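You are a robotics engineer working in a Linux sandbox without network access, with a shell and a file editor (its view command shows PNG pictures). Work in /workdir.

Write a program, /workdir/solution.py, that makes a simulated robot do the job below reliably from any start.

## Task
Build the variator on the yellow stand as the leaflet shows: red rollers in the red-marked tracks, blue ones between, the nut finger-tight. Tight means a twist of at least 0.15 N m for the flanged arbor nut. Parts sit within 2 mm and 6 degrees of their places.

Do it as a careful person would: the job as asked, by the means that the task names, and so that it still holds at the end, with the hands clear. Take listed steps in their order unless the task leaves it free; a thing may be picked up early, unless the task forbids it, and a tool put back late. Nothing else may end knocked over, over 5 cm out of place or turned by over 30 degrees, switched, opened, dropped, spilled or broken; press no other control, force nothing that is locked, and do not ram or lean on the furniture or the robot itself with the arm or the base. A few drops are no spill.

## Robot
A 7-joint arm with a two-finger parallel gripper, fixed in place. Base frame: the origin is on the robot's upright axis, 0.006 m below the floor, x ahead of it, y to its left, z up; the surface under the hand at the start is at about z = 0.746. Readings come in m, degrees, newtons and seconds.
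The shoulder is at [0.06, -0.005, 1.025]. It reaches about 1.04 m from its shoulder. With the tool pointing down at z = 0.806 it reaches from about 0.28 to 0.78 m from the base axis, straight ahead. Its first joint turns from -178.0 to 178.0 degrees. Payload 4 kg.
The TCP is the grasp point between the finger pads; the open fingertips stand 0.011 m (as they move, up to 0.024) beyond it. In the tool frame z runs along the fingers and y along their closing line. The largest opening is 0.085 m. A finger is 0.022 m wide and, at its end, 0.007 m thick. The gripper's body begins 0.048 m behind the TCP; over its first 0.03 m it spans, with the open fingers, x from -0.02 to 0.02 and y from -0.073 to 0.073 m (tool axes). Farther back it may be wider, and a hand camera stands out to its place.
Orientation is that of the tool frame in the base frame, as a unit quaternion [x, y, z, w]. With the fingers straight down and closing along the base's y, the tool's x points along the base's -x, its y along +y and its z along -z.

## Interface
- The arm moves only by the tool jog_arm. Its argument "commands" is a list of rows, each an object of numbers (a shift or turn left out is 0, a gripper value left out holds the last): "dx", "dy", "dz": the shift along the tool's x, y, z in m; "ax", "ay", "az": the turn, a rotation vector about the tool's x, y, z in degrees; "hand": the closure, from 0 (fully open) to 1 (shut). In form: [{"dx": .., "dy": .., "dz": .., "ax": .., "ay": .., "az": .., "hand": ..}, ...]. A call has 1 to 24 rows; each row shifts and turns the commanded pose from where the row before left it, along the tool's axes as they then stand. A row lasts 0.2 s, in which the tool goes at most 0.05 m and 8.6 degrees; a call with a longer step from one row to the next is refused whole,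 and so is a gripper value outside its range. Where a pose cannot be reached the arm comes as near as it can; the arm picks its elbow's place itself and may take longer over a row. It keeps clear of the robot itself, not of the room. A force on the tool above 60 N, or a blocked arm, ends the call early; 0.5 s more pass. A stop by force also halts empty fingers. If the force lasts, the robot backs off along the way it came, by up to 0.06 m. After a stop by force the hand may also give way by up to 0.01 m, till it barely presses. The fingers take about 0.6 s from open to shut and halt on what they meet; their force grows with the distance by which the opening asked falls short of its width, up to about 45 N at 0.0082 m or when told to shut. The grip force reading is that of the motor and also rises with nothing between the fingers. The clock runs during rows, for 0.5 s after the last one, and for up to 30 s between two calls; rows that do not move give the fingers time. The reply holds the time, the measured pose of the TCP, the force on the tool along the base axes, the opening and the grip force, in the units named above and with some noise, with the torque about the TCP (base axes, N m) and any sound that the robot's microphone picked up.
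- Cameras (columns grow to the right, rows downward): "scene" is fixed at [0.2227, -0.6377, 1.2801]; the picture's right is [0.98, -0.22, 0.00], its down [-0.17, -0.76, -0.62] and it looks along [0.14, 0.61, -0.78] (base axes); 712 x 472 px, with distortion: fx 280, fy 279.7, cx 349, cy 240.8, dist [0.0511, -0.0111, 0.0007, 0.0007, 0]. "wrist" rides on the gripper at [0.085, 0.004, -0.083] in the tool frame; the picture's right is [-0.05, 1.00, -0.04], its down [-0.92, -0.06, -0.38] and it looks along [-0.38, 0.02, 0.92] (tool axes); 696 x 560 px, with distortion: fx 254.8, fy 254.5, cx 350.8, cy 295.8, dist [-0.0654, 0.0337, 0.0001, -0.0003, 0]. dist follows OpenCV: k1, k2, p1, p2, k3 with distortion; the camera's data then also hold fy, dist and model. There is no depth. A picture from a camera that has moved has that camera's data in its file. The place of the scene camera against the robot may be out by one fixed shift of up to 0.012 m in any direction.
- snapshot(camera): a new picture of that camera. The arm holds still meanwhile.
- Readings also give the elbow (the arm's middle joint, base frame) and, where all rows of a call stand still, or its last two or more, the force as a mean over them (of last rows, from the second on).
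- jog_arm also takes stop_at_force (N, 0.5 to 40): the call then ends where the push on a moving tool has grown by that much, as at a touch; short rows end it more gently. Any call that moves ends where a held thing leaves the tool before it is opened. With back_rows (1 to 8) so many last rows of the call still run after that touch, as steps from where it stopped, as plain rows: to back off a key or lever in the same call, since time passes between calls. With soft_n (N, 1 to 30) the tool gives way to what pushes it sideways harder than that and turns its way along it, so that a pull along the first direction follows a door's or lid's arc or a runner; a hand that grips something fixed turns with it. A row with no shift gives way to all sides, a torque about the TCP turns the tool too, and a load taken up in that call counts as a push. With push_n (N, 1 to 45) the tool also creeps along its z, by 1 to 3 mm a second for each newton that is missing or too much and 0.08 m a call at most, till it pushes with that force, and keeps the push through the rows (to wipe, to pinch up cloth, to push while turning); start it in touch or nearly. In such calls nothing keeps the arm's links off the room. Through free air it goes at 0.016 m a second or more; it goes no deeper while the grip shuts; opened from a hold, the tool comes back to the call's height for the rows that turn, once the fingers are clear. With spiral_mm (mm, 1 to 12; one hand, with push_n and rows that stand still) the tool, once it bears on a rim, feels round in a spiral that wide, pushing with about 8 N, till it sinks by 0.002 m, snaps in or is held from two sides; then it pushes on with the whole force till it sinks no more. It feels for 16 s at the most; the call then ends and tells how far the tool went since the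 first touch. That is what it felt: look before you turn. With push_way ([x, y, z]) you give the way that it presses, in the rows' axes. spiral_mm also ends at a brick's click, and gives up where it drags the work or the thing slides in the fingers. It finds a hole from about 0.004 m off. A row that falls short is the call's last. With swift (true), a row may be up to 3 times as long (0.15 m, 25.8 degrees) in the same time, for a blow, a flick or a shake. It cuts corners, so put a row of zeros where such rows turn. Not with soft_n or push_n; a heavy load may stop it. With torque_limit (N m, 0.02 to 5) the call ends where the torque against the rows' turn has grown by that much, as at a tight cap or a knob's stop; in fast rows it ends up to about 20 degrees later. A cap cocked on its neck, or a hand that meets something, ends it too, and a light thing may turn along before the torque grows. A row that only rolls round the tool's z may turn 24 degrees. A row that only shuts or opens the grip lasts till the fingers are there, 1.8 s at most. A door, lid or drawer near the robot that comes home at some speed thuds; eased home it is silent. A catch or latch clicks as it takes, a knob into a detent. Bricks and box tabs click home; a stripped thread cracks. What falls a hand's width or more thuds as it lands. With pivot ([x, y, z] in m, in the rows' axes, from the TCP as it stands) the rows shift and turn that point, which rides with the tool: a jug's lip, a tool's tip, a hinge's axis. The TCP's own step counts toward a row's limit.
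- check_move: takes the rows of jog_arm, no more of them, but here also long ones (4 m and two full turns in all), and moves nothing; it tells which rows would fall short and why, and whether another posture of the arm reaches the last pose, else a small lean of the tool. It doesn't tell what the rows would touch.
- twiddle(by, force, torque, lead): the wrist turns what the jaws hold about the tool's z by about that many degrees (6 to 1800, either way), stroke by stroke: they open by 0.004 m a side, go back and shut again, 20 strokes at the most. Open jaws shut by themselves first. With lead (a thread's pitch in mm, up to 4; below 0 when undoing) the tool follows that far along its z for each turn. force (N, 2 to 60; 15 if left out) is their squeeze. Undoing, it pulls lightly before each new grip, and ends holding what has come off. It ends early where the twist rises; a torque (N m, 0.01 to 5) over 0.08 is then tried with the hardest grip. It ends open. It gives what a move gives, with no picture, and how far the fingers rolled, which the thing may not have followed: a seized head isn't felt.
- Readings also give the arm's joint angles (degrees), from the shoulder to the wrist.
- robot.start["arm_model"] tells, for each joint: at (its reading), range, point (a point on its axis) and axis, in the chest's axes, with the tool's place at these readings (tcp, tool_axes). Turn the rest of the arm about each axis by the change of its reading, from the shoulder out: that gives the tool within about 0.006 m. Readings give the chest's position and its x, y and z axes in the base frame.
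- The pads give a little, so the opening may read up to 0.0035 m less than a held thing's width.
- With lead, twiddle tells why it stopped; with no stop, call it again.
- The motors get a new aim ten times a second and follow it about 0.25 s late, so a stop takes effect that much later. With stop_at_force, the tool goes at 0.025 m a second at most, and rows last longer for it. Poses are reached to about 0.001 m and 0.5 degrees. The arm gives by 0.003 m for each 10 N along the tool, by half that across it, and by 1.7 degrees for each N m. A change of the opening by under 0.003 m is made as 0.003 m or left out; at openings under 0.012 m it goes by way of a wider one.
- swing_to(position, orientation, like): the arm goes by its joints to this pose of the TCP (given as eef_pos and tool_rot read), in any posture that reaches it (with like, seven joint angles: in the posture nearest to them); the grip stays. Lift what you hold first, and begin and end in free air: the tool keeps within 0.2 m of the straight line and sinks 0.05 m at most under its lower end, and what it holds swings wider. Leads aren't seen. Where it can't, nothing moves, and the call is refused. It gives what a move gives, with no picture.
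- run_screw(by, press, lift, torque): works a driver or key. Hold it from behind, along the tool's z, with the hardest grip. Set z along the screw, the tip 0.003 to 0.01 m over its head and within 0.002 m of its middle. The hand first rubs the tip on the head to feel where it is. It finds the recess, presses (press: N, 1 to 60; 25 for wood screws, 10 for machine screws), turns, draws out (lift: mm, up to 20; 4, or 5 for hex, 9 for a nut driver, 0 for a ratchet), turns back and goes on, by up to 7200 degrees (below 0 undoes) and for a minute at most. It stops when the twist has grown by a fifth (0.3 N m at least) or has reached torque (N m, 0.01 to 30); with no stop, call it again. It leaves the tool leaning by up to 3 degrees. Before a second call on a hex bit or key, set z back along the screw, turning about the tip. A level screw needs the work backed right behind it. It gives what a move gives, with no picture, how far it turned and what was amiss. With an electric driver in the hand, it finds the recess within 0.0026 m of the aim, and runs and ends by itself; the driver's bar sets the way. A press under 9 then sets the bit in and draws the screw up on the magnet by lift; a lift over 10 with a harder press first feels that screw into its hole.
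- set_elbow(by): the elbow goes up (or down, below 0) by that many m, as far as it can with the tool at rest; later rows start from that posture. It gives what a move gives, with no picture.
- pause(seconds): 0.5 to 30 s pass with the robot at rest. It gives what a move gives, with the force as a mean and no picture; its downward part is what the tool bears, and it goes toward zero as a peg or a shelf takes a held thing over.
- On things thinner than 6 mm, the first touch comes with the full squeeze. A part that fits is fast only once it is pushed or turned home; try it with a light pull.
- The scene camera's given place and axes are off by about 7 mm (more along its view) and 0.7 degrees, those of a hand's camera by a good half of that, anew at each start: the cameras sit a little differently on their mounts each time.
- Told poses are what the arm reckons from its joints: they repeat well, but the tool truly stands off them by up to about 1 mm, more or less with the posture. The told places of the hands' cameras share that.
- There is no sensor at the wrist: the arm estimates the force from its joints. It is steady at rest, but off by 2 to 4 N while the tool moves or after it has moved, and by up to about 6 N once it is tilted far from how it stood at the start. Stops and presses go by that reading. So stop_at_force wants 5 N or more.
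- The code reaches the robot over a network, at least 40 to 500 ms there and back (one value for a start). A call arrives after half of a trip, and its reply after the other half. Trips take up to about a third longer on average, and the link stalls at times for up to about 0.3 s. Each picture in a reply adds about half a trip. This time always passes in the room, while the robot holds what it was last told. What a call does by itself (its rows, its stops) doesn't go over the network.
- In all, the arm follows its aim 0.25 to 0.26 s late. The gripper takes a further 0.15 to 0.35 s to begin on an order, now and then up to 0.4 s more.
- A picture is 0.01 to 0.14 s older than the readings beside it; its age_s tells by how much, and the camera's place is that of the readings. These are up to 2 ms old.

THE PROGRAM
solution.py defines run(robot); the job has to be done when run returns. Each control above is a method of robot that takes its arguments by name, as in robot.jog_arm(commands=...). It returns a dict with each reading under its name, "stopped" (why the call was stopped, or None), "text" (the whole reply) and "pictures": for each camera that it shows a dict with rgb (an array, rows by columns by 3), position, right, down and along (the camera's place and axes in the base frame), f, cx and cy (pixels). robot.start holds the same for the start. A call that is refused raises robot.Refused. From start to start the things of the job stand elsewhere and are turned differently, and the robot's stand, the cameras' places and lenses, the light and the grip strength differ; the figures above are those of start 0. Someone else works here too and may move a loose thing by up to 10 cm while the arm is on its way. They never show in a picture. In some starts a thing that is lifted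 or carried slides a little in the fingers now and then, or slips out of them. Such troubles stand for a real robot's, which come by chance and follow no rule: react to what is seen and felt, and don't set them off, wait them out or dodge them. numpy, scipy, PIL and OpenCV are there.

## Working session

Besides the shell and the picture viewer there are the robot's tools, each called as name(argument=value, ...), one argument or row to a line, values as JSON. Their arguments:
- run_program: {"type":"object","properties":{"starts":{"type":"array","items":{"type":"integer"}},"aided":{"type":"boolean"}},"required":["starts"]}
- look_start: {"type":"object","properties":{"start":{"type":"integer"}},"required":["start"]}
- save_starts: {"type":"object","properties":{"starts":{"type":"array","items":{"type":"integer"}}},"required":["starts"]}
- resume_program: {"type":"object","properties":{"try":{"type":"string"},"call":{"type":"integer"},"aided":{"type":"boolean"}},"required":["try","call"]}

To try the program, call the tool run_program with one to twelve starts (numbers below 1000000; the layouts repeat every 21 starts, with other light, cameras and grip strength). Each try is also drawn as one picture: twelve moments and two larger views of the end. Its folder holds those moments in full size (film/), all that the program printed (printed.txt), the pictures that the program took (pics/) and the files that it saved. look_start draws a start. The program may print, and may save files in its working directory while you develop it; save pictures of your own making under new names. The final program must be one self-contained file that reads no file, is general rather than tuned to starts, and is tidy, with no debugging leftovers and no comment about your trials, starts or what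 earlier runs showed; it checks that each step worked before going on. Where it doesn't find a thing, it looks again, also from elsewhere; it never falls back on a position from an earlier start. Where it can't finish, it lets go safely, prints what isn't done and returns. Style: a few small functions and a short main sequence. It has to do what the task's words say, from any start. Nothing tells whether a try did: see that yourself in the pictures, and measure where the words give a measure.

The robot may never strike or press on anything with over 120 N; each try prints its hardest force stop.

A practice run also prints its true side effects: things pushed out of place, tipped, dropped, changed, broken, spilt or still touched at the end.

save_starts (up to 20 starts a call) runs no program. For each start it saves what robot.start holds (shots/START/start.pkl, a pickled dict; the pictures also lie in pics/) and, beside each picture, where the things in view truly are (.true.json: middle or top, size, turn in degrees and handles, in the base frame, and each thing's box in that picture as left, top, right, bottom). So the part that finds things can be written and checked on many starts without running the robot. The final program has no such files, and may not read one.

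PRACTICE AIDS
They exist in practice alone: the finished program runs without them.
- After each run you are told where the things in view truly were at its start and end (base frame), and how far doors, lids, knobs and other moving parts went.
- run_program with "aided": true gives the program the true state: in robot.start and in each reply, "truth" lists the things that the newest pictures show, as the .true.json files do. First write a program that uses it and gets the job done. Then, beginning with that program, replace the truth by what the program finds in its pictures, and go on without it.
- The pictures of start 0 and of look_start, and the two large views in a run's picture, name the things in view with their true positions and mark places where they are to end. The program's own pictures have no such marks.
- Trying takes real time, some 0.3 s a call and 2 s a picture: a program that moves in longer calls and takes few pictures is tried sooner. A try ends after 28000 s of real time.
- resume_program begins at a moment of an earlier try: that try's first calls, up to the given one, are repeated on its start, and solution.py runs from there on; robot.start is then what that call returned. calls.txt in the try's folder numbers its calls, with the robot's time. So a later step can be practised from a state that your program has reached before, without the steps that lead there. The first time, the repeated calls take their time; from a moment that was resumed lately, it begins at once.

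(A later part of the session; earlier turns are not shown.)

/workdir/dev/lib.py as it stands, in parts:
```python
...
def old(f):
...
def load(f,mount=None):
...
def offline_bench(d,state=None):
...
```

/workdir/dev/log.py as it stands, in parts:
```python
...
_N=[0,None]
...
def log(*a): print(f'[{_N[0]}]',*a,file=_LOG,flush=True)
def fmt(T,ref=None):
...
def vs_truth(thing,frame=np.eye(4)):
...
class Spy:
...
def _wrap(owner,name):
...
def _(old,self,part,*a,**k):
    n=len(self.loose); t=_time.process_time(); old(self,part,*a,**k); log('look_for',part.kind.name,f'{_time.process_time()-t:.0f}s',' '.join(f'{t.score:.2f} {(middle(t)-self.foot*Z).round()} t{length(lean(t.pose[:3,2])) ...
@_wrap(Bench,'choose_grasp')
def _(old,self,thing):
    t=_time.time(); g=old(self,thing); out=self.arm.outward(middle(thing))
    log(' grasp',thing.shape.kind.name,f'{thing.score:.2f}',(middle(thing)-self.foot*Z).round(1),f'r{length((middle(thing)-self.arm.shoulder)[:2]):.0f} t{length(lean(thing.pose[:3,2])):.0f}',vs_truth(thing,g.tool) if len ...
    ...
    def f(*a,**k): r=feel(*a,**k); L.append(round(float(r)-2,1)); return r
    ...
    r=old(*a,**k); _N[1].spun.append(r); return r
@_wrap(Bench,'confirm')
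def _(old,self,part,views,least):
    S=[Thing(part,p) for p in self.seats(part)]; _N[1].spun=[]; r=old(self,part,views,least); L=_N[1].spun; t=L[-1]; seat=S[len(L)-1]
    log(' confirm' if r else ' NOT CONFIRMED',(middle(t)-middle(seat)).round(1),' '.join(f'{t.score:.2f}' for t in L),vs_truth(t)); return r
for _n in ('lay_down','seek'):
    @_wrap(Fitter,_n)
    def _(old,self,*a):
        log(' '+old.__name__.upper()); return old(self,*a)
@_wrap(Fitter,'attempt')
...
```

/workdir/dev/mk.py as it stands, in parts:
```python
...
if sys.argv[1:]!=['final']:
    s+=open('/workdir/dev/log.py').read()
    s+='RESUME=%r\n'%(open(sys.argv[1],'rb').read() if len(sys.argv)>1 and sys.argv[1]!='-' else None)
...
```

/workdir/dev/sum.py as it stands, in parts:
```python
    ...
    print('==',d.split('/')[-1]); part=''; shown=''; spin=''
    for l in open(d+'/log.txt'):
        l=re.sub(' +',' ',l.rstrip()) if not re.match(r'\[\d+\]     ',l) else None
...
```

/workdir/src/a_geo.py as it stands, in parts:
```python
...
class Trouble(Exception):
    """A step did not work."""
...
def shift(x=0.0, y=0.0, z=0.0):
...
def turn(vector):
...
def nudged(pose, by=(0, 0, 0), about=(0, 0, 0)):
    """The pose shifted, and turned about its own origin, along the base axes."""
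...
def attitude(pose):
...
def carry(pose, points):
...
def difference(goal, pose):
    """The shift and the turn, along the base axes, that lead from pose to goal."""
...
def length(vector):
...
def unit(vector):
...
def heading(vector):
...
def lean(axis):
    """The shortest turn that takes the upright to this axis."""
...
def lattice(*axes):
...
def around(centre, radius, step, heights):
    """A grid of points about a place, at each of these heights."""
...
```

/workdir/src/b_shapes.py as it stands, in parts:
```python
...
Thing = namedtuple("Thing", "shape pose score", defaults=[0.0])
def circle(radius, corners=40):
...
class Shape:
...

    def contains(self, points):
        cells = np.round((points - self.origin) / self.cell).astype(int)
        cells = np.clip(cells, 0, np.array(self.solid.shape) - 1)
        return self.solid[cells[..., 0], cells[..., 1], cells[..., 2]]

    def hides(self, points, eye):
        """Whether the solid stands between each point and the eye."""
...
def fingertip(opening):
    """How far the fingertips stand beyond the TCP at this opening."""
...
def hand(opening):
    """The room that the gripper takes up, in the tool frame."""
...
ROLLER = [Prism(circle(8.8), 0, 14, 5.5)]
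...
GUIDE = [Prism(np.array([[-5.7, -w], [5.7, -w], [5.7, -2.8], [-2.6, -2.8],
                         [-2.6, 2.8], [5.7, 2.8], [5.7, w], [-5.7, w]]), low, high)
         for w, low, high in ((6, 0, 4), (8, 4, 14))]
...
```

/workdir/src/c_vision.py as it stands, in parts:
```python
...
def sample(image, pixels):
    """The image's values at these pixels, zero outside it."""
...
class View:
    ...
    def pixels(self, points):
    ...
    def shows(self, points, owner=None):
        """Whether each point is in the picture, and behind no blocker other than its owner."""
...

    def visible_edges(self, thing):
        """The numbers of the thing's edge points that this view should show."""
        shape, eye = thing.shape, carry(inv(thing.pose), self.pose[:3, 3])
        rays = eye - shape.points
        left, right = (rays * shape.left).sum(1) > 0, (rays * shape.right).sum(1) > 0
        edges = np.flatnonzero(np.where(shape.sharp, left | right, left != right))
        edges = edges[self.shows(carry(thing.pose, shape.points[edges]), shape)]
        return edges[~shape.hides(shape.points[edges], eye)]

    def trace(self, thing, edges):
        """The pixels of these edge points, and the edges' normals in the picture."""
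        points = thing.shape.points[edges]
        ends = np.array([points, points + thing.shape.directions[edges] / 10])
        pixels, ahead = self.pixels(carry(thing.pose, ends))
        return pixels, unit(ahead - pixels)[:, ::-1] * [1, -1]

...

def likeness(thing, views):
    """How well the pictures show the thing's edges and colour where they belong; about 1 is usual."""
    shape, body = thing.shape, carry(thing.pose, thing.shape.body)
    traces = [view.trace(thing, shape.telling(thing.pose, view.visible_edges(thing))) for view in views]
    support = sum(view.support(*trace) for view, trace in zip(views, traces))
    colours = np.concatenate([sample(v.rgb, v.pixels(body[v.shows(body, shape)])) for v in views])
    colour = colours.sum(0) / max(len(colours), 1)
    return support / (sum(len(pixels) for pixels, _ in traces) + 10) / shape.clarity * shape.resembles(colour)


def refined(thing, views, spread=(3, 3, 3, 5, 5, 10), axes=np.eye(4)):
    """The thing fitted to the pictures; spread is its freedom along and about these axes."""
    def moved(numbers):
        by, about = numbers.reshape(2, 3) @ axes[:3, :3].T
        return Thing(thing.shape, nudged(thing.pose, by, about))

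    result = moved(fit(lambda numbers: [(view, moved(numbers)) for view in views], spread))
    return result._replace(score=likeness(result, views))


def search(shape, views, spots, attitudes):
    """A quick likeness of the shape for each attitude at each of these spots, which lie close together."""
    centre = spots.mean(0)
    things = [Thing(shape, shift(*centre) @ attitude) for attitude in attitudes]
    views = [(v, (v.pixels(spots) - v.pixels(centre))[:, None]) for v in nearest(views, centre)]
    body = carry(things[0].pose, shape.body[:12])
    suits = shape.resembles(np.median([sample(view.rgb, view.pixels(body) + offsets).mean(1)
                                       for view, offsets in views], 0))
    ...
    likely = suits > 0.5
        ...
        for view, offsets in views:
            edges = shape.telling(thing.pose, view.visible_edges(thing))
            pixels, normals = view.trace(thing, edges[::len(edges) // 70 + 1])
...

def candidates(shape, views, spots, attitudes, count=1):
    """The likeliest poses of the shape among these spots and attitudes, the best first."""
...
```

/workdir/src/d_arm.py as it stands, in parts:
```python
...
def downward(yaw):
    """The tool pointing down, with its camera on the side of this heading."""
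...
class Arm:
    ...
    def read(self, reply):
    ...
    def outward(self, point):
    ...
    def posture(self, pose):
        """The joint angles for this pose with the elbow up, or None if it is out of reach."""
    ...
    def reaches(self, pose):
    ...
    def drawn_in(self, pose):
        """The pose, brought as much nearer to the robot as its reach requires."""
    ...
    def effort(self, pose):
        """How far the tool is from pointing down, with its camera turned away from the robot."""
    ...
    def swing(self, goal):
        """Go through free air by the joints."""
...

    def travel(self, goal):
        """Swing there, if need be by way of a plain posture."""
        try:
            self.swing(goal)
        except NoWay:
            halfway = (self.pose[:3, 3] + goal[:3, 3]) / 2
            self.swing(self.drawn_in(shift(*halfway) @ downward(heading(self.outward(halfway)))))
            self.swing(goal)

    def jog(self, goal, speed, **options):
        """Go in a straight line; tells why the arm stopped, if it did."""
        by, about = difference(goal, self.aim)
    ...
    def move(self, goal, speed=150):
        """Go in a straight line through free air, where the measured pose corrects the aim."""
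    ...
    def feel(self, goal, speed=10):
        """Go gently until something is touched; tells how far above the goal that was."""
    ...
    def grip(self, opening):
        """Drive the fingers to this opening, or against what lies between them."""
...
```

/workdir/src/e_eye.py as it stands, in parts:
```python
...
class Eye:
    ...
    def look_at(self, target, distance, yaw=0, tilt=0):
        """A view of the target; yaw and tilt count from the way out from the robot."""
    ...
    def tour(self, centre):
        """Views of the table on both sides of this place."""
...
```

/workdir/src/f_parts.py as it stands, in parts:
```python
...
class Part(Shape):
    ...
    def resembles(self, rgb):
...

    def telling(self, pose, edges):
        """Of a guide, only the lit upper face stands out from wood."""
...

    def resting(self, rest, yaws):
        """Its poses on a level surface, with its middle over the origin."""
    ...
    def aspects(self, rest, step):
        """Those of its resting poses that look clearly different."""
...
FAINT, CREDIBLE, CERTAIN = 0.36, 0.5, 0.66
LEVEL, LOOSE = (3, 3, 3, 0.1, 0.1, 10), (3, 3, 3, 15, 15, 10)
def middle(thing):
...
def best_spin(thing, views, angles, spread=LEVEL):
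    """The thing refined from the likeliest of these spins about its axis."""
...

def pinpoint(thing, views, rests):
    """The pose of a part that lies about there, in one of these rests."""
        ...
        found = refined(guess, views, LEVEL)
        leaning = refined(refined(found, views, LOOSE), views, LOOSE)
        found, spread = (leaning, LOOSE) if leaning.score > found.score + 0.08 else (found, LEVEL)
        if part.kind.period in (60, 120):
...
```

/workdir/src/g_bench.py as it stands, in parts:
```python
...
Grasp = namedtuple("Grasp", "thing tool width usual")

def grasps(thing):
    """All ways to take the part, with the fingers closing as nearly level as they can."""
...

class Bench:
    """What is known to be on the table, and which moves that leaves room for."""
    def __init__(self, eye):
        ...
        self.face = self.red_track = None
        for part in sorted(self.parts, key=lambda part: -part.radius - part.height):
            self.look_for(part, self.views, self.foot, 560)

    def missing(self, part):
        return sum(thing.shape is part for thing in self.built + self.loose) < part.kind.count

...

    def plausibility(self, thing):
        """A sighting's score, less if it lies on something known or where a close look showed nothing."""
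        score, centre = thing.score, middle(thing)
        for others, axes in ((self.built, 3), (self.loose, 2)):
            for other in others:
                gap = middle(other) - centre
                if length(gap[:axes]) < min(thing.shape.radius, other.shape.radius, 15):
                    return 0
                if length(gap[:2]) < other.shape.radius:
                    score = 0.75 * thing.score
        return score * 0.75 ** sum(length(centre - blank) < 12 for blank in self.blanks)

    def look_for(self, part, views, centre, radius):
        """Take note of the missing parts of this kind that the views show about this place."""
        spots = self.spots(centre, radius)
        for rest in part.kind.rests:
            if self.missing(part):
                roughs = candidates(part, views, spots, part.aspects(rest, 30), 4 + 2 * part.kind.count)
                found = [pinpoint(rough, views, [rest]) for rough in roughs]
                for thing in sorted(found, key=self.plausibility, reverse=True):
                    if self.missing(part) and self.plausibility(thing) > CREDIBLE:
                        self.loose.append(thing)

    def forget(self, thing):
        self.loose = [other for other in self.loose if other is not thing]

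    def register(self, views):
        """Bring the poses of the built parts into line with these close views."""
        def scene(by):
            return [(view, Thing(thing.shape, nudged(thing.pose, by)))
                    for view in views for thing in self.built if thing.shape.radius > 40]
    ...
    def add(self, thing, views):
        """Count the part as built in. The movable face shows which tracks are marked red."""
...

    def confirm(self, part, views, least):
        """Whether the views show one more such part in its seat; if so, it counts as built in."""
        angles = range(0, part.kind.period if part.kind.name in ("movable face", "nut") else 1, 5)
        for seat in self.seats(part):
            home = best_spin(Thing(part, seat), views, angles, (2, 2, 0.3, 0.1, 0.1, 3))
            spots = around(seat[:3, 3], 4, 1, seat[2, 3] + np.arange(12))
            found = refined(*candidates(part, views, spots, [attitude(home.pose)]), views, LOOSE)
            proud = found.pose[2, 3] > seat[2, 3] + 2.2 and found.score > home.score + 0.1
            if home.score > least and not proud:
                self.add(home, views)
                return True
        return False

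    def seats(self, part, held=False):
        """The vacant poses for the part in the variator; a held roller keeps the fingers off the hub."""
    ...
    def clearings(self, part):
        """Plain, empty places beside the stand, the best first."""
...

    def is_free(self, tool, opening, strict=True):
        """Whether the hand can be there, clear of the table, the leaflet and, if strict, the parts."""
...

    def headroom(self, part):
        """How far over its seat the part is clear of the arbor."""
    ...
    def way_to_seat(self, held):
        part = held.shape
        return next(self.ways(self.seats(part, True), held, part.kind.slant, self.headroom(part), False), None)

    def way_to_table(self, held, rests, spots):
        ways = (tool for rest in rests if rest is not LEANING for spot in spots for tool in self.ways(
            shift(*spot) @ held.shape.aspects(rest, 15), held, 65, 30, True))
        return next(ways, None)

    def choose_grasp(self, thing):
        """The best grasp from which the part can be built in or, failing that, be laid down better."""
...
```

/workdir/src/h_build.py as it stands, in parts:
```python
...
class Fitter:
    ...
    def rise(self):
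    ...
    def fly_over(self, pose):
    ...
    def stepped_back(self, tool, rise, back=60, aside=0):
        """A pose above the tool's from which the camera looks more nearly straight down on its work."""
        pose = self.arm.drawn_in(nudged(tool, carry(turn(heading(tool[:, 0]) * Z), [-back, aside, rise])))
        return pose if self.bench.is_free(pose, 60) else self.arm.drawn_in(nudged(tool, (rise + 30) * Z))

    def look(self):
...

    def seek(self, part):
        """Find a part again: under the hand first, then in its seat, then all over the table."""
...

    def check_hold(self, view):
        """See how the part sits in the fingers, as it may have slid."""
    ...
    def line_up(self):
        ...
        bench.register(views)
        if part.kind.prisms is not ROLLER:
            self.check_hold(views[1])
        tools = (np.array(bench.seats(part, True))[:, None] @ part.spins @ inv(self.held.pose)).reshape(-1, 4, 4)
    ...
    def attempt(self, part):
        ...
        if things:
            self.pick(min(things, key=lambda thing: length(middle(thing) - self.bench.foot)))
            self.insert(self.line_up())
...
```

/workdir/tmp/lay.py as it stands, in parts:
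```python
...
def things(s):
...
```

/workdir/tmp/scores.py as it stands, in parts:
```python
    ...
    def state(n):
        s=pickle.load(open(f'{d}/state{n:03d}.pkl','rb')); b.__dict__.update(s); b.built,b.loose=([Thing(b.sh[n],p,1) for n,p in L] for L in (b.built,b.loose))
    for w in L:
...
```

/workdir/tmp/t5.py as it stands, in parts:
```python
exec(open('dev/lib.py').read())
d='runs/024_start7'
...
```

View /workdir/tmp/a.png

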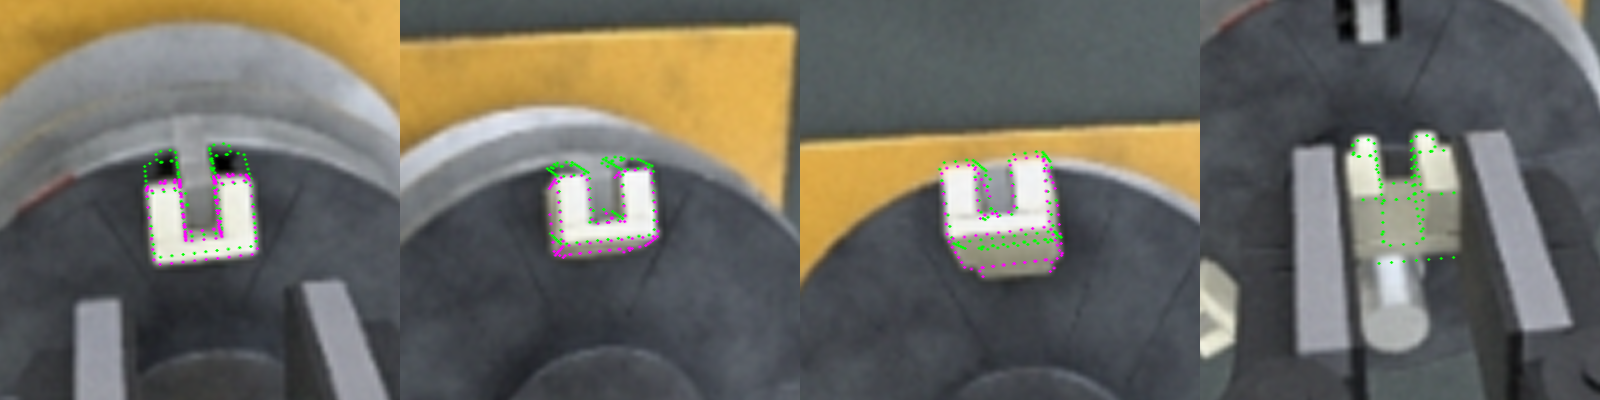

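```bash
cd /workdir && cp -r src tmp/src_024 && python3 - <<'E'
import re
def sub(f,a,b):
    s=open('src/'+f).read(); assert s.count(a)==1,(f,a,s.count(a)); open('src/'+f,'w').write(s.replace(a,b))
def between(f,a,b,new):
    s=open('src/'+f).read(); i=s.index(a); j=s.index(b,i) if b else len(s); open('src/'+f,'w').write(s[:i]+new+s[j:])

between('b_shapes.py','    def telling(','    def contains(','''    def facing(self, eye):
        """For each edge point, whether the face on its left, and that on its right, is turned to the eye."""
        return [((eye - self.points) * normals).sum(1) > 0 for normals in (self.left, self.right)]

    def telling(self, edges, pose, eye):
        """The sets of these edges by which the shape may be recognised, the likeliest first."""
        return [edges]

''')
between('c_vision.py','    def visible_edges(','    def trace(','''    def visible_edges(self, thing):
        """The numbers of the thing's edge points that this view should show."""
        shape, eye = thing.shape, carry(inv(thing.pose), self.pose[:3, 3])
        left, right = shape.facing(eye)
        edges = np.flatnonzero(np.where(shape.sharp, left | right, left != right))
        edges = edges[self.shows(carry(thing.pose, shape.points[edges]), shape)]
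        just_outside = shape.points + (shape.left + shape.right) * shape.cell / 4
        return edges[~shape.hides(just_outside[edges], eye)]

    def telling_edges(self, thing):
        return thing.shape.telling(self.visible_edges(thing), thing.pose, self.pose[:3, 3])

''')
between('c_vision.py','def likeness(','def refined(','''def likeness(thing, views):
    """How well the pictures show the thing's edges and colour where they belong; about 1 is usual."""
    def tally(view):
        tallies = [(view.support(*view.trace(thing, edges)), len(edges)) for edges in view.telling_edges(thing)]
        return max(tallies, key=lambda pair: pair[0] / (pair[1] + 5))

    shape, body = thing.shape, carry(thing.pose, thing.shape.body)
    support, count = np.sum([tally(view) for view in views], 0)
    colours = np.concatenate([sample(v.rgb, v.pixels(body[v.shows(body, shape)])) for v in views])
    return support / (count + 10) / shape.clarity * shape.resembles(colours.sum(0) / max(len(colours), 1))


''')
sub('c_vision.py','edges = shape.telling(thing.pose, view.visible_edges(thing))','edges = view.telling_edges(thing)[0]')
between('f_parts.py','    def telling(','    def resting(','''    def telling(self, edges, pose, eye):
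        """Of a guide, the lit upper face stands out from wood or, if its sides are lit too, its silhouette."""
        if self.kind.prisms is not GUIDE:
            return [edges]
        up = pose[2, :3]
        upper = (np.maximum(self.left @ up, self.right @ up) > 0.6) & ((self.points - self.height / 2 * Z) @ up > 0)
        silhouette = np.not_equal(*self.facing(carry(inv(pose), eye)))
        return [edges[upper[edges]], edges[silhouette[edges]]]

''')
between('d_arm.py','    def travel(','    def jog(','''    def travel(self, goal):
        """Swing there or, where the robot finds no way, go in straight lines past a plain posture."""
        try:
            self.swing(goal)
        except NoWay:
            out = self.outward((self.pose[:3, 3] + goal[:3, 3]) / 2)
            x, y, _ = self.shoulder + 480 * out
            self.move(shift(x, y, max(self.pose[2, 3], goal[2, 3])) @ downward(heading(out)))
            self.move(goal)

''')

between('g_bench.py','def grasps(','class Bench','''def bites(hold, flat):
    """The fingers' tilts, each with how far they then stand aside of the hold and reach past it.

    A thin part that lies flat can only be pinched with their corners.
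    """
    for tilt in (-20, 20) if flat else (*range(-30, 31, 5), 45, 60):
        sin, cos = abs(np.sin(np.radians(tilt))) + 1e-6, np.cos(np.radians(tilt))
        aside = np.clip(11 - (hold.room - hold.depth * cos) / sin, 0, 6.5)
        depth = min(hold.depth, (hold.room - (11 - aside) * sin) / cos)
        yield (tilt, 9.1, 2.9) if flat else (tilt, aside, depth)


def grasps(thing, table):
    """All ways to take the part, with the fingers closing as nearly level as they can."""
    part, axis = thing.shape, thing.pose[:3, 2]
    flat = part.height < 3 and axis[2] > 0.99 and thing.pose[2, 3] < table + 13
    for hold in part.kind.holds:
        width, centre = hold.width * part.size, carry(thing.pose, hold.height * part.size * Z)
        lines = part.spins[:, :3, :3] @ hold.axis
        lines = np.unique(np.vstack([lines, -lines]).round(6), axis=0) @ thing.pose[:3, :3].T
        for line in lines[np.abs(lines[:, 2]) < min(np.abs(lines[:, 2]).min() + 0.15, 0.55)]:
            side = unit(np.cross(axis if axis[2] > 0.7 else Z, line))
            straight = shift(*centre)
            straight[:3, :3] = np.c_[side, line, np.cross(side, line)]
            for tilt, aside, depth in bites(hold, flat):
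                tool = straight @ turn(tilt * Y) @ shift(np.sign(tilt) * aside, 0, depth - fingertip(width))
                yield Grasp(thing, tool, width, hold is part.kind.holds[0])


def sits_in(thing, seat):
    """Whether the thing lies in this seat, as nearly as a picture can tell."""
    by = middle(thing) - middle(Thing(thing.shape, seat))
    return length(by[:2]) < 5 and by[2] < 2.2 and thing.pose[:3, 2] @ seat[:3, 2] > 0.98


''')
between('g_bench.py','        for part in sorted(self.parts','    def missing','''        for part in sorted(self.parts, key=lambda part: -part.radius - part.height):
            self.note(self.look_for(part, self.views, self.foot, 560), CREDIBLE)

''')
between('g_bench.py','    def plausibility(','    def forget(','''    def plausibility(self, thing):
        """A sighting's score, less if it lies on something known or where a close look showed nothing."""
        score, centre = thing.score, middle(thing)
        for others, axes in ((self.built, 3), (self.loose, 2)):
            for other in others:
                gap = middle(other) - centre
                if length(gap[:axes]) < min(thing.shape.radius, other.shape.radius, 15):
                    return 0
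                if length(gap[:2]) < other.shape.radius:
                    score = 0.75 * thing.score
        return score * 0.85 ** sum(length(centre - blank) < 12 for blank in self.blanks)

    def note(self, sightings, least):
        """Take the best of these sightings for the parts that are missing."""
        for thing in sorted(sightings, key=self.plausibility, reverse=True):
            if self.missing(thing.shape) and self.plausibility(thing) > least:
                self.loose.append(thing)

    def look_for(self, part, views, centre, radius, seats=()):
        """Sightings of such parts about this place, other than in these seats; the clear ones are noted."""
        spots, sightings = self.spots(centre, radius), []
        for rest in part.kind.rests:
            if self.missing(part):
                roughs = candidates(part, views, spots, part.aspects(rest, 30), 4 + 2 * part.kind.count)
                found = [pinpoint(rough, views, [rest]) for rough in roughs]
                sightings += [thing for thing in found if not any(sits_in(thing, seat) for seat in seats)]
                self.note(sightings, CERTAIN)
        return sightings

''')
between('g_bench.py','    def confirm(','    def seats(','''    def confirm(self, part, views, least):
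        """Whether the views show one more such part in its seat; if so, it counts as built in."""
        angles = range(0, part.kind.period if part.kind.name in ("movable face", "nut") else 1, 5)
        for seat in self.seats(part):
            home = best_spin(Thing(part, seat), views, angles, (2, 2, 0.3, 0.1, 0.1, 3))
            spots = around(seat[:3, 3], 4, 1, seat[2, 3] + np.arange(12))
            free = leaning(*candidates(part, views, spots, [attitude(home.pose)]), views)
            if home.score > least and (sits_in(free, seat) or free.score < home.score + 0.1):
                self.add(home, views)
                return True
        return False

''')
sub('f_parts.py','''def pinpoint(''','''def leaning(thing, views):
    """The thing fitted to the pictures, free to lean."""
    return refined(refined(thing, views, LOOSE), views, LOOSE)


def pinpoint(''')
sub('f_parts.py','''        leaning = refined(refined(found, views, LOOSE), views, LOOSE)
        found, spread = (leaning, LOOSE) if leaning.score > found.score + 0.08 else (found, LEVEL)''','''        free = leaning(found, views)
        found, spread = (free, LOOSE) if free.score > found.score + 0.08 else (found, LEVEL)''')
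between('g_bench.py','    def is_free(','    def headroom(','''    def is_free(self, tool, opening, things):
        """Whether the hand can be there, clear of the table, the leaflet and these things."""
        sheet = carry(self.leaflet @ turn(60 * X), lattice(range(-228, 229, 6), range(0, 310, 6), [4]))
        points = np.vstack([sheet.reshape(-1, 3), *self.bumps, *map(outline, things)])
        return all(carry(tool, shape.points)[:, 2].min() > self.foot[2] + clearance
                   and not shape.contains(carry(inv(tool), points)).any()
                   for shape, clearance in ((hand(round(opening)), -9), (self.wrist, 12)))

    def ways(self, goals, held, slant, rise, things):
        """Tool poses that put the held part in one of these poses from this height, the best first."""
        tools = (np.array(goals)[:, None] @ held.shape.spins @ inv(held.pose)).reshape(-1, 4, 4)
        tools = tools[(-tools[:, 2, 2] > np.cos(np.radians(slant))) & (np.abs(tools[:, 2, 1]) < 0.12)]
        return (tool for tool in sorted(tools, key=self.arm.effort)
                if self.arm.reaches(tool) and self.arm.reaches(nudged(tool, rise * Z))
                and self.is_free(tool, 40, things))

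''')
sub('g_bench.py','self.headroom(part), False), None)','self.headroom(part), []), None)')
sub('g_bench.py','held, 65, 30, True))','held, 65, 30, self.things()))')
sub('g_bench.py','''    def missing(self, part):
        return sum(thing.shape is part for thing in self.built + self.loose) < part.kind.count''','''    def things(self):
        return self.built + self.loose

    def missing(self, part):
        return sum(thing.shape is part for thing in self.things()) < part.kind.count''')
between('g_bench.py','    def choose_grasp(',None,'''    def serves(self, grasp, rest, spots):
        """Whether a part so taken can be laid down in this rest or, with none given, be built in."""
        held = Thing(grasp.thing.shape, inv(grasp.tool) @ grasp.thing.pose)
        if rest is None:
            return grasp.usual and self.way_to_seat(held) is not None
        return self.way_to_table(held, [rest], spots) is not None

    def choose_grasp(self, things, like=None):
        """The best grasp to build in one of these like parts or, failing that, to lay it down better."""
        def cost(grasp):
            change = 0 if like is None else length(difference(grasp.tool, like.tool)[1])
            return self.arm.effort(grasp.tool) + change / 10

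        part, spots = things[0].shape, self.clearings(things[0].shape)
        options = sorted((grasp for thing in things for grasp in grasps(thing, self.foot[2])), key=cost)
        for neighbours in (self.things(), []):
            for rest in (None, *part.kind.rests):
                for grasp in options:
                    if (self.arm.reaches(grasp.tool) and self.arm.reaches(nudged(grasp.tool, 30 * Z))
                            and self.is_free(grasp.tool, grasp.width + 7, [grasp.thing, *neighbours])
                            and self.serves(grasp, rest, spots)):
                        return grasp
        self.bumps.clear()
        raise Trouble("there is no way to take it")
''')

sub('h_build.py','self.bench.is_free(pose, 60)','self.bench.is_free(pose, 60, self.bench.things())')
between('h_build.py','    def seek(','    def check_hold(','''    def look_round(self, target, distance):
        views = [self.eye.look_at(target + np.r_[aside, 0], distance) for aside in circle(70, 3)]
        for view in views:
            view.blockers += self.bench.built
        return views

    def seek(self, part):
        """Find a part again: under the hand first, then by the stand, all over the table and in its seat."""
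        bench, seats = self.bench, self.bench.seats(part)
        centre = np.r_[self.arm.pose[:2, 3], bench.foot[2]]
        self.rise()
        self.arm.grip(85)
        sightings = bench.look_for(part, self.look_round(centre, 320), centre, 180, seats)
        if bench.missing(part):
            close = self.look_round(bench.foot + 80 * Z, 220)
            sightings += bench.look_for(part, close, bench.foot, 180, seats)
            if bench.missing(part):
                bench.views = close + self.eye.tour(bench.foot)
                sightings += bench.look_for(part, bench.views, bench.foot, 620, seats)
            if bench.missing(part) and not bench.confirm(part, close, CREDIBLE):
                bench.note(sightings, CREDIBLE)

    def inspect(self, grasp):
        """Bring the open fingers close over a part, and see from two sides how it lies."""
        arm, thing = self.arm, grasp.thing
        viewpoint = self.stepped_back(grasp.tool, 55, aside=45)
        self.fly_over(viewpoint)
        arm.grip(grasp.width + 7)
        arm.move(viewpoint)
        views = [self.look()]
        seen = pinpoint(thing, views, thing.shape.kind.rests)
        if seen.score > CREDIBLE:
            arm.move(arm.drawn_in(nudged(grasp.tool, 45 * Z)))
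            arm.feel(nudged(grasp.tool, 22 * Z), speed=25)
            views.append(self.look())
            seen = pinpoint(thing, views, thing.shape.kind.rests)
        if seen.score < CERTAIN or likeness(seen, views[-1:]) < FAINT:
            self.bench.blanks.append(middle(thing))
            raise Trouble("it is not where it was seen")
        return seen

    def approach(self, things):
        """Go to one of these parts; gives a grasp that suits the way it lies."""
        grasp = self.bench.choose_grasp(things)
        self.bench.forget(grasp.thing)
        for _ in range(4):
            planned, grasp = grasp, self.bench.choose_grasp([self.inspect(grasp)], grasp)
            if length(difference(grasp.tool, planned.tool)[1]) < 25 and grasp.width == planned.width:
                return grasp
        raise Trouble("it is not clear how it lies")

    def pick(self, grasp):
        """Take the part and lift it."""
        arm, bench = self.arm, self.bench
        arm.move(nudged(grasp.tool, 18 * Z))
        if arm.feel(grasp.tool, speed=14) > (6 if grasp.thing.shape.height < 3 else 3):
            tips = lattice([-8, 0, 8], np.array([-1, 1]) * (arm.opening / 2 + 3), [fingertip(arm.opening)])
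            bench.bumps.append(carry(arm.pose, tips).reshape(-1, 3))
            bench.loose.append(grasp.thing)
            raise Trouble("something is in the way of the fingers")
        arm.grip(grasp.width - 10)
        if abs(arm.opening - grasp.width) > 2.5:
            arm.grip(max(arm.opening, grasp.width) + 7)
            raise Trouble("the fingers missed it")
        arm.load, self.origin = arm.opening, arm.pose
        self.held = Thing(grasp.thing.shape, inv(grasp.tool) @ grasp.thing.pose)
        self.held.pose[:3, 3] -= carry(inv(grasp.tool), arm.pose[:3, 3]) * [1, 0, 1]
        bench.bumps.clear()
        arm.move(nudged(arm.aim, 30 * Z), speed=60)

''')
sub('h_build.py','if part.kind.prisms is not ROLLER:\n            self.check_hold','if part.kind.count == 1:\n            self.check_hold')
sub('h_build.py','self.pick(min(things, key=lambda thing: length(middle(thing) - self.bench.foot)))','self.pick(self.approach(things))')

s=open('dev/log.py').read()
s=s.replace("n=len(self.loose); t=_time.process_time(); old(self,part,*a,**k); log('look_for',part.kind.name,f'{_time.process_time()-t:.0f}s',' '.join(f'{t.score:.2f} {(middle(t)-self.foot*Z).round()} t{length(lean(t.pose[:3,2])):.0f}' for t in self.loose[n:]),'MISSING' if self.missing(part) else '')",
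"n=len(self.loose); t=_time.process_time(); r=old(self,part,*a,**k); log('look_for',part.kind.name,f'{_time.process_time()-t:.0f}s',_sight(self,n),'MISSING' if self.missing(part) else ''); return r\n"
"def _sight(self,n): return ' '.join(f'{t.score:.2f} {(middle(t)-self.foot*Z).round()} t{length(lean(t.pose[:3,2])):.0f}' for t in self.loose[n:])\n"
"@_wrap(Bench,'note')\ndef _(old,self,S,least):\n    n=len(self.loose); old(self,S,least)\n    if least<CERTAIN and len(self.loose)>n: log('WEAK',_sight(self,n))")
s=s.replace("""def _(old,self,thing):
    t=_time.time(); g=old(self,thing); out""","""def _(old,self,*a):
    t=_time.time(); g=old(self,*a); thing=g.thing; out""")
s=s.replace("@_wrap(Bench,'confirm')","@_wrap(globals(),'leaning')\ndef _(old,*a):\n    r=_N[1].free=old(*a); return r\n@_wrap(Bench,'confirm')")
s=s.replace("' '.join(f'{t.score:.2f}' for t in L),vs_truth(t)); return r","' '.join(f'{t.score:.2f}' for t in L),vs_truth(t),'' if sits_in(_N[1].free,seat.pose) else f'FREE {_N[1].free.score:.2f} {fmt(_N[1].free.pose,seat.pose)}'); return r")
open('dev/log.py','w').write(s)
E
python3 dev/mk.py && cat > tmp/t6.py <<'E'
exec(open('dev/lib.py').read())
cv2.setNumThreads(1)
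_l=leaning; last=[None]
def leaning(*a): last[0]=_l(*a); return last[0]
for d in sys.argv[1:]:
    b=offline_bench(d,27)
    ns=sorted(int(f[-7:-4]) for f in glob.glob(d+'/v*.pkl')); o=[]
    for w in [l.split() for l in open(d+'/log.txt')]:
        if len(w)<2 or w[0][0]!='[': continue
        n=int(w[0][1:-1])
        if w[1]=='ATTEMPT' and glob.glob(f'{d}/state{n:03d}.pkl'):
            part=b.sh[' '.join(w[2:])]; s=pickle.load(open(f'{d}/state{n:03d}.pkl','rb')); b.__dict__.update(s); b.built,b.loose=([Thing(b.sh[n],p,1) for n,p in L] for L in (b.built,b.loose))
        if w[1]=='confirm':
            V=[b.view(m) for m in [m for m in ns if m<=n][-3:]]; S=b.seats(part); r=b.confirm(part,V,FAINT); h=b.built[-1]; f=last[0]
            o.append(f"{part.kind.name[:4]}{'' if r else ' NO'} {h.score:.2f}/{f.score:.2f} z{(middle(f)-middle(h))[2]:.1f} t{np.degrees(np.arccos(min(1,f.pose[:3,2]@h.pose[:3,2]))):.0f}".replace('0.','.'))
    print(d[5:],'; '.join(o))
E
python3 tmp/t6.py runs/019_start0 runs/023_start1 runs/023_start3 & python3 tmp/t6.py runs/024_start{4,7,9}; wait
```

```text
024_start4 finn .70/.72 z.8 t1; boss .43/.32 z4.1 t3; mova .95/.96 z-.3 t0; red  .62/.57 z-1.4 t1; red  .73/.77 z.5 t2; red  .64/.65 z-.1 t1; blue .78/.79 z-.1 t1; blue .66/.61 z-.7 t1; blue .56/.56 z1.4 t5; ramp .95/.96 z-.1 t0; coll .58/.61 z-.5 t4; nut 1.25/1.25 z-.2 t0
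024_start7 finn .75/.74 z.5 t1; boss .55/.36 z-2.4 t7; mova .96/.97 z-.2 t0; red  .58/.49 z-2.0 t2; blue .75/.82 z.7 t7; blue .74/.55 z-1.7 t6; blue .73/.70 z-.1 t3; ramp .94/.96 z-.4 t0; slid 1.01/1.01 z-.5 t1; slid .92/.98 z-.6 t2; slid NO 1.00/1.07 z1.7 t22; coll .72/.70 z-.6 t6; wash .58/.62 z-.6 t2; nut 1.15/1.19 z-.2 t5
024_start9 finn .77/.79 z.5 t1; boss .66/.65 z-1.2 t3; mova .97/.97 z-.2 t0; red  .75/.84 z.0 t6; red  .66/.86 z-.2 t5; red  .79/.80 z-.1 t2; blue .70/.72 z-.8 t4; blue .52/.49 z-3.1 t8; blue .67/.71 z.1 t1; ramp .85/.86 z-.2 t0; slid 1.07/1.07 z-.2 t1
019_start0 finn .80/.78 z.4 t1; shim .81/.82 z.3 t3; boss .83/.77 z-.5 t1; mova 1.02/1.03 z-.0 t0; red  .68/.63 z.1 t0; red  .80/.79 z.4 t5; red  .73/.82 z1.0 t4; blue .67/.65 z-.4 t2; blue .54/.44 z.7 t1; blue .67/.72 z.7 t2; ramp .99/.98 z-.1 t0; slid 1.01/.98 z-.1 t1; slid 1.00/.98 z-.3 t1; slid 1.02/1.06 z-.1 t4; coll .65/.74 z-.3 t4; wash .76/.77 z-.1 t2; nut 1.16/1.18 z-.2 t6
023_start1 finn .75/.77 z.3 t2; shim .71/.72 z.7 t2; boss .83/.83 z.3 t1; mova .99/.99 z-.1 t0; red  .47/.52 z-.3 t4; red  .63/.60 z.6 t2; red  .80/.79 z-.6 t1; blue .58/.63 z.0 t1; blue .65/.70 z.5 t4; blue .54/.48 z-.3 t3; ramp .91/.91 z-.1 t0; slid .91/.92 z-.2 t4; slid .96/.87 z-.2 t2; slid 1.03/1.01 z.2 t1; coll .53/.47 z1.3 t11; wash .80/.79 z.1 t2; nut 1.15/1.14 z-.0 t6
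023_start3 finn .81/.83 z.3 t1; shim .83/.83 z.4 t3; boss .81/.84 z1.2 t1; mova .99/.99 z-.0 t0; red  .78/.81 z.7 t0; red  .56/.54 z.0 t1; red  .61/.57 z.7 t1; blue .58/.60 z.4 t0; blue .85/.88 z.5 t6; blue .82/.95 z-.1 t7; ramp .81/.80 z-.0 t0; slid 1.06/1.07 z-.1 t1; slid 1.05/1.02 z.3 t2; slid 1.10/1.09 z.0 t1; coll .75/.70 z.4 t1; wash .81/.81 z.1 t1; nut 1.14/1.16 z-.2 t6
```

run_program(
  starts=[67,69,70,72,73],
  aided=true,
)

```text
start 67: the program ran to its end; ended at 1011 s after 532 calls; force stops 0; side effects: none; picture: runs/027_start67/film.png
truly, at the start (base frame, m): finned drive face middle [0.733, -0.237, 0.757], turned 68.0 degrees; brass shim middle [0.196, -0.505, 0.752], turned -135.0 degrees; long sliding boss middle [0.498, -0.245, 0.762], turned 149.0 degrees; movable drive face middle [0.55, -0.362, 0.762], turned 151.0 degrees; red weight roller middle [0.19, -0.652, 0.751], turned 144.0 degrees; blue weight roller middle [0.261, -0.602, 0.751], turned 161.0 degrees; red weight roller middle [0.211, -0.612, 0.751], turned -114.0 degrees; blue weight roller middle [0.279, -0.666, 0.751], turned 133.0 degrees; red weight roller middle [0.232, -0.681, 0.751], turned 52.0 degrees; blue weight roller middle [0.291, -0.623, 0.751], turned -68.0 degrees; notched ramp plate middle [0.579, -0.108, 0.758], turned -129.0 degrees; slide guide middle [0.251, -0.76, 0.74], turned 173.0 degrees; slide guide middle [0.111, -0.554, 0.749], turned -23.0 degrees; slide guide middle [0.124, -0.567, 0.749], turned -143.0 degrees; short spacer collar middle [0.361, -0.586, 0.739], turned -34.0 degrees; arbor washer middle [0.096, -0.597, 0.752], turned 51.0 degrees
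truly, at the end (base frame, m): finned drive face middle [0.361, -0.453, 0.77], turned 30.0 degrees; movable drive face middle [0.361, -0.452, 0.805], turned 108.0 degrees; notched ramp plate middle [0.361, -0.452, 0.821], turned -133.0 degrees; slide guide middle [0.347, -0.41, 0.82], turned 106.0 degrees; slide guide middle [0.404, -0.462, 0.82], turned -12.0 degrees; slide guide middle [0.33, -0.485, 0.82], turned -133.0 degrees; short spacer collar middle [0.361, -0.452, 0.833], turned -27.0 degrees; arbor washer middle [0.36, -0.452, 0.84], turned 79.0 degrees; flanged arbor nut middle [0.361, -0.452, 0.847], turned -82.0 degrees; variator arbor middle [0.361, -0.452, 0.793], turned -131.0 degrees; pulley board middle [0.576, -0.198, 0.748], turned -139.0 degrees; variator leaflet middle [0.545, -0.664, 0.866], turned -137.0 degrees; roller board middle [0.198, -0.618, 0.744], turned -137.0 degrees
The variator is built and its nut is tight.

start 69: the program ran to its end; ended at 1078 s after 607 calls; force stops 0; side effects: none; picture: runs/027_start69/film.png
truly, at the start (base frame, m): finned drive face middle [0.695, -0.235, 0.766], turned 87.0 degrees; brass shim middle [0.202, -0.533, 0.761], turned -129.0 degrees; long sliding boss middle [0.427, -0.203, 0.771], turned -169.0 degrees; movable drive face middle [0.456, -0.316, 0.771], turned -4.0 degrees; blue weight roller middle [0.28, -0.597, 0.76], turned 51.0 degrees; red weight roller middle [0.132, -0.579, 0.76], turned -108.0 degrees; blue weight roller middle [0.294, -0.668, 0.76], turned -133.0 degrees; red weight roller middle [0.311, -0.763, 0.749], turned 140.0 degrees; blue weight roller middle [0.235, -0.684, 0.76], turned -128.0 degrees; notched ramp plate middle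 [0.539, -0.145, 0.768], turned -9.0 degrees; slide guide middle [0.254, -0.662, 0.758], turned 33.0 degrees; slide guide middle [0.175, -0.578, 0.758], turned 55.0 degrees; slide guide middle [0.189, -0.503, 0.758], turned 13.0 degrees; short spacer collar middle [0.243, -0.735, 0.757], turned -101.0 degrees; arbor washer middle [0.118, -0.64, 0.761], turned 48.0 degrees; flanged arbor nut middle [0.172, -0.621, 0.758], turned -108.0 degrees
truly, at the end (base frame, m): finned drive face middle [0.404, -0.487, 0.78], turned 55.0 degrees; movable drive face middle [0.404, -0.487, 0.815], turned -20.0 degrees; notched ramp plate middle [0.404, -0.487, 0.83], turned -20.0 degrees; slide guide middle [0.37, -0.516, 0.829], turned -141.0 degrees; slide guide middle [0.397, -0.444, 0.829], turned 99.0 degrees; slide guide middle [0.446, -0.503, 0.829], turned -21.0 degrees; short spacer collar middle [0.404, -0.488, 0.842], turned -81.0 degrees; arbor washer middle [0.404, -0.487, 0.849], turned 78.0 degrees; flanged arbor nut middle [0.404, -0.488, 0.857], turned -107.0 degrees; variator arbor middle [0.404, -0.488, 0.802], turned -139.0 degrees; roller board middle [0.225, -0.646, 0.753], turned -128.0 degrees; pulley board middle [0.533, -0.237, 0.757], turned -142.0 degrees; variator leaflet middle [0.607, -0.659, 0.875], turned -143.0 degrees
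The variator is built and its nut is tight.

start 70: the program ran to its end; ended at 1300 s after 673 calls; force stops 0; side effects: none; picture: runs/027_start70/film.png
truly, at the start (base frame, m): finned drive face middle [0.677, -0.282, 0.769], turned -111.0 degrees; brass shim middle [0.166, -0.579, 0.766], turned -125.0 degrees; long sliding boss middle [0.417, -0.362, 0.775], turned -44.0 degrees; movable drive face middle [0.532, -0.399, 0.775], turned 133.0 degrees; red weight roller middle [0.192, -0.757, 0.765], turned 75.0 degrees; blue weight roller middle [0.233, -0.662, 0.765], turned 46.0 degrees; red weight roller middle [0.17, -0.699, 0.765], turned -88.0 degrees; blue weight roller middle [0.285, -0.692, 0.765], turned -123.0 degrees; red weight roller middle [0.191, -0.672, 0.765], turned -27.0 degrees; blue weight roller middle [0.25, -0.706, 0.765], turned -31.0 degrees; notched ramp plate middle [0.5, -0.226, 0.772], turned -164.0 degrees; slide guide middle [0.149, -0.65, 0.764], turned -29.0 degrees; slide guide middle [0.221, -0.567, 0.755], turned 137.0 degrees; slide guide middle [0.192, -0.859, 0.755], turned 152.0 degrees; short spacer collar middle [0.245, -0.615, 0.763], turned 92.0 degrees; arbor washer middle [0.076, -0.671, 0.766], turned -122.0 degrees
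truly, at the end (base frame, m): finned drive face middle [0.346, -0.544, 0.784], turned 177.0 degrees; movable drive face middle [0.346, -0.544, 0.817], turned 71.0 degrees; notched ramp plate middle [0.346, -0.544, 0.831], turned -169.0 degrees; slide guide middle [0.374, -0.576, 0.83], turned -49.0 degrees; slide guide middle [0.36, -0.505, 0.83], turned 71.0 degrees; slide guide middle [0.304, -0.552, 0.83], turned -168.0 degrees; arbor washer middle [0.346, -0.544, 0.849], turned -98.0 degrees; flanged arbor nut middle [0.346, -0.544, 0.856], turned 103.0 degrees; variator arbor middle [0.346, -0.544, 0.805], turned -154.0 degrees; roller board middle [0.175, -0.687, 0.759], turned -134.0 degrees; pulley board middle [0.519, -0.311, 0.762], turned -126.0 degrees; variator leaflet middle [0.515, -0.805, 0.881], turned -127.0 degrees
The variator is built and its nut is tight.

start 72: the program ran to its end; ended at 1216 s after 576 calls; force stops 0; side effects: none; picture: runs/027_start72/film.png
truly, at the start (base frame, m): finned drive face middle [0.755, -0.1, 0.763], turned -64.0 degrees; brass shim middle [0.359, -0.41, 0.758], turned -138.0 degrees; long sliding boss middle [0.574, -0.131, 0.768], turned -4.0 degrees; movable drive face middle [0.664, -0.198, 0.768], turned 62.0 degrees; red weight roller middle [0.303, -0.439, 0.757], turned 95.0 degrees; blue weight roller middle [0.428, -0.575, 0.757], turned -115.0 degrees; red weight roller middle [0.454, -0.546, 0.757], turned 88.0 degrees; blue weight roller middle [0.457, -0.476, 0.757], turned -124.0 degrees; red weight roller middle [0.453, -0.618, 0.757], turned 76.0 degrees; blue weight roller middle [0.377, -0.531, 0.757], turned -114.0 degrees; notched ramp plate middle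 [0.652, -0.012, 0.765], turned -129.0 degrees; slide guide middle [0.467, -0.513, 0.755], turned -123.0 degrees; slide guide middle [0.406, -0.513, 0.755], turned -80.0 degrees; slide guide middle [0.344, -0.381, 0.755], turned 47.0 degrees; short spacer collar middle [0.336, -0.577, 0.754], turned 51.0 degrees; arbor washer middle [0.279, -0.52, 0.758], turned -127.0 degrees
truly, at the end (base frame, m): finned drive face middle [0.566, -0.385, 0.776], turned -93.0 degrees; movable drive face middle [0.566, -0.386, 0.811], turned 1.0 degrees; notched ramp plate middle [0.566, -0.385, 0.827], turned -120.0 degrees; slide guide middle [0.544, -0.425, 0.826], turned -120.0 degrees; slide guide middle [0.61, -0.386, 0.826], turned 0.0 degrees; slide guide middle [0.544, -0.347, 0.826], turned 120.0 degrees; short spacer collar middle [0.566, -0.386, 0.839], turned 78.0 degrees; arbor washer middle [0.565, -0.385, 0.846], turned -97.0 degrees; flanged arbor nut middle [0.566, -0.385, 0.853], turned 95.0 degrees; variator arbor middle [0.566, -0.385, 0.799], turned -118.0 degrees; roller board middle [0.385, -0.521, 0.75], turned -126.0 degrees; variator leaflet middle [0.742, -0.513, 0.872], turned -127.0 degrees; pulley board middle [0.66, -0.104, 0.754], turned -133.0 degrees
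The variator is built and its nut is tight.

start 73: the program ran to its end; ended at 1267 s after 576 calls; force stops 0; side effects: none; picture: runs/027_start73/film.png
truly, at the start (base frame, m): finned drive face middle [0.709, -0.23, 0.758], turned -68.0 degrees; brass shim middle [0.232, -0.565, 0.753], turned -111.0 degrees; long sliding boss middle [0.542, -0.24, 0.763], turned 136.0 degrees; movable drive face middle [0.621, -0.331, 0.763], turned -79.0 degrees; red weight roller middle [0.397, -0.619, 0.752], turned -18.0 degrees; blue weight roller middle [0.354, -0.681, 0.753], turned -9.0 degrees; red weight roller middle [0.296, -0.587, 0.753], turned 162.0 degrees; blue weight roller middle [0.329, -0.565, 0.753], turned 42.0 degrees; red weight roller middle [0.316, -0.612, 0.753], turned -154.0 degrees; blue weight roller middle [0.311, -0.697, 0.753], turned -18.0 degrees; notched ramp plate middle [0.603, -0.146, 0.76], turned 100.0 degrees; slide guide middle [0.354, -0.644, 0.751], turned -23.0 degrees; slide guide middle [0.378, -0.592, 0.751], turned -73.0 degrees; slide guide middle [0.351, -0.711, 0.751], turned 174.0 degrees; short spacer collar middle [0.272, -0.614, 0.75], turned 148.0 degrees; arbor washer middle [0.188, -0.693, 0.754], turned -85.0 degrees
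truly, at the end (base frame, m): finned drive face middle [0.428, -0.452, 0.772], turned -102.0 degrees; movable drive face middle [0.427, -0.452, 0.807], turned -155.0 degrees; notched ramp plate middle [0.427, -0.452, 0.822], turned 84.0 degrees; slide guide middle [0.463, -0.478, 0.821], turned -36.0 degrees; slide guide middle [0.549, -0.673, 0.741], turned -64.0 degrees; slide guide middle [0.432, -0.408, 0.821], turned 84.0 degrees; short spacer collar middle [0.428, -0.452, 0.834], turned 165.0 degrees; arbor washer middle [0.428, -0.452, 0.841], turned -64.0 degrees; flanged arbor nut middle [0.427, -0.452, 0.848], turned 112.0 degrees; variator arbor middle [0.427, -0.452, 0.794], turned -153.0 degrees; pulley board middle [0.615, -0.236, 0.749], turned -131.0 degrees; roller board middle [0.289, -0.664, 0.746], turned -109.0 degrees; variator leaflet middle [0.678, -0.679, 0.868], turned -126.0 degrees
SKIPPED slide guide
The variator is built and its nut is tight.
```

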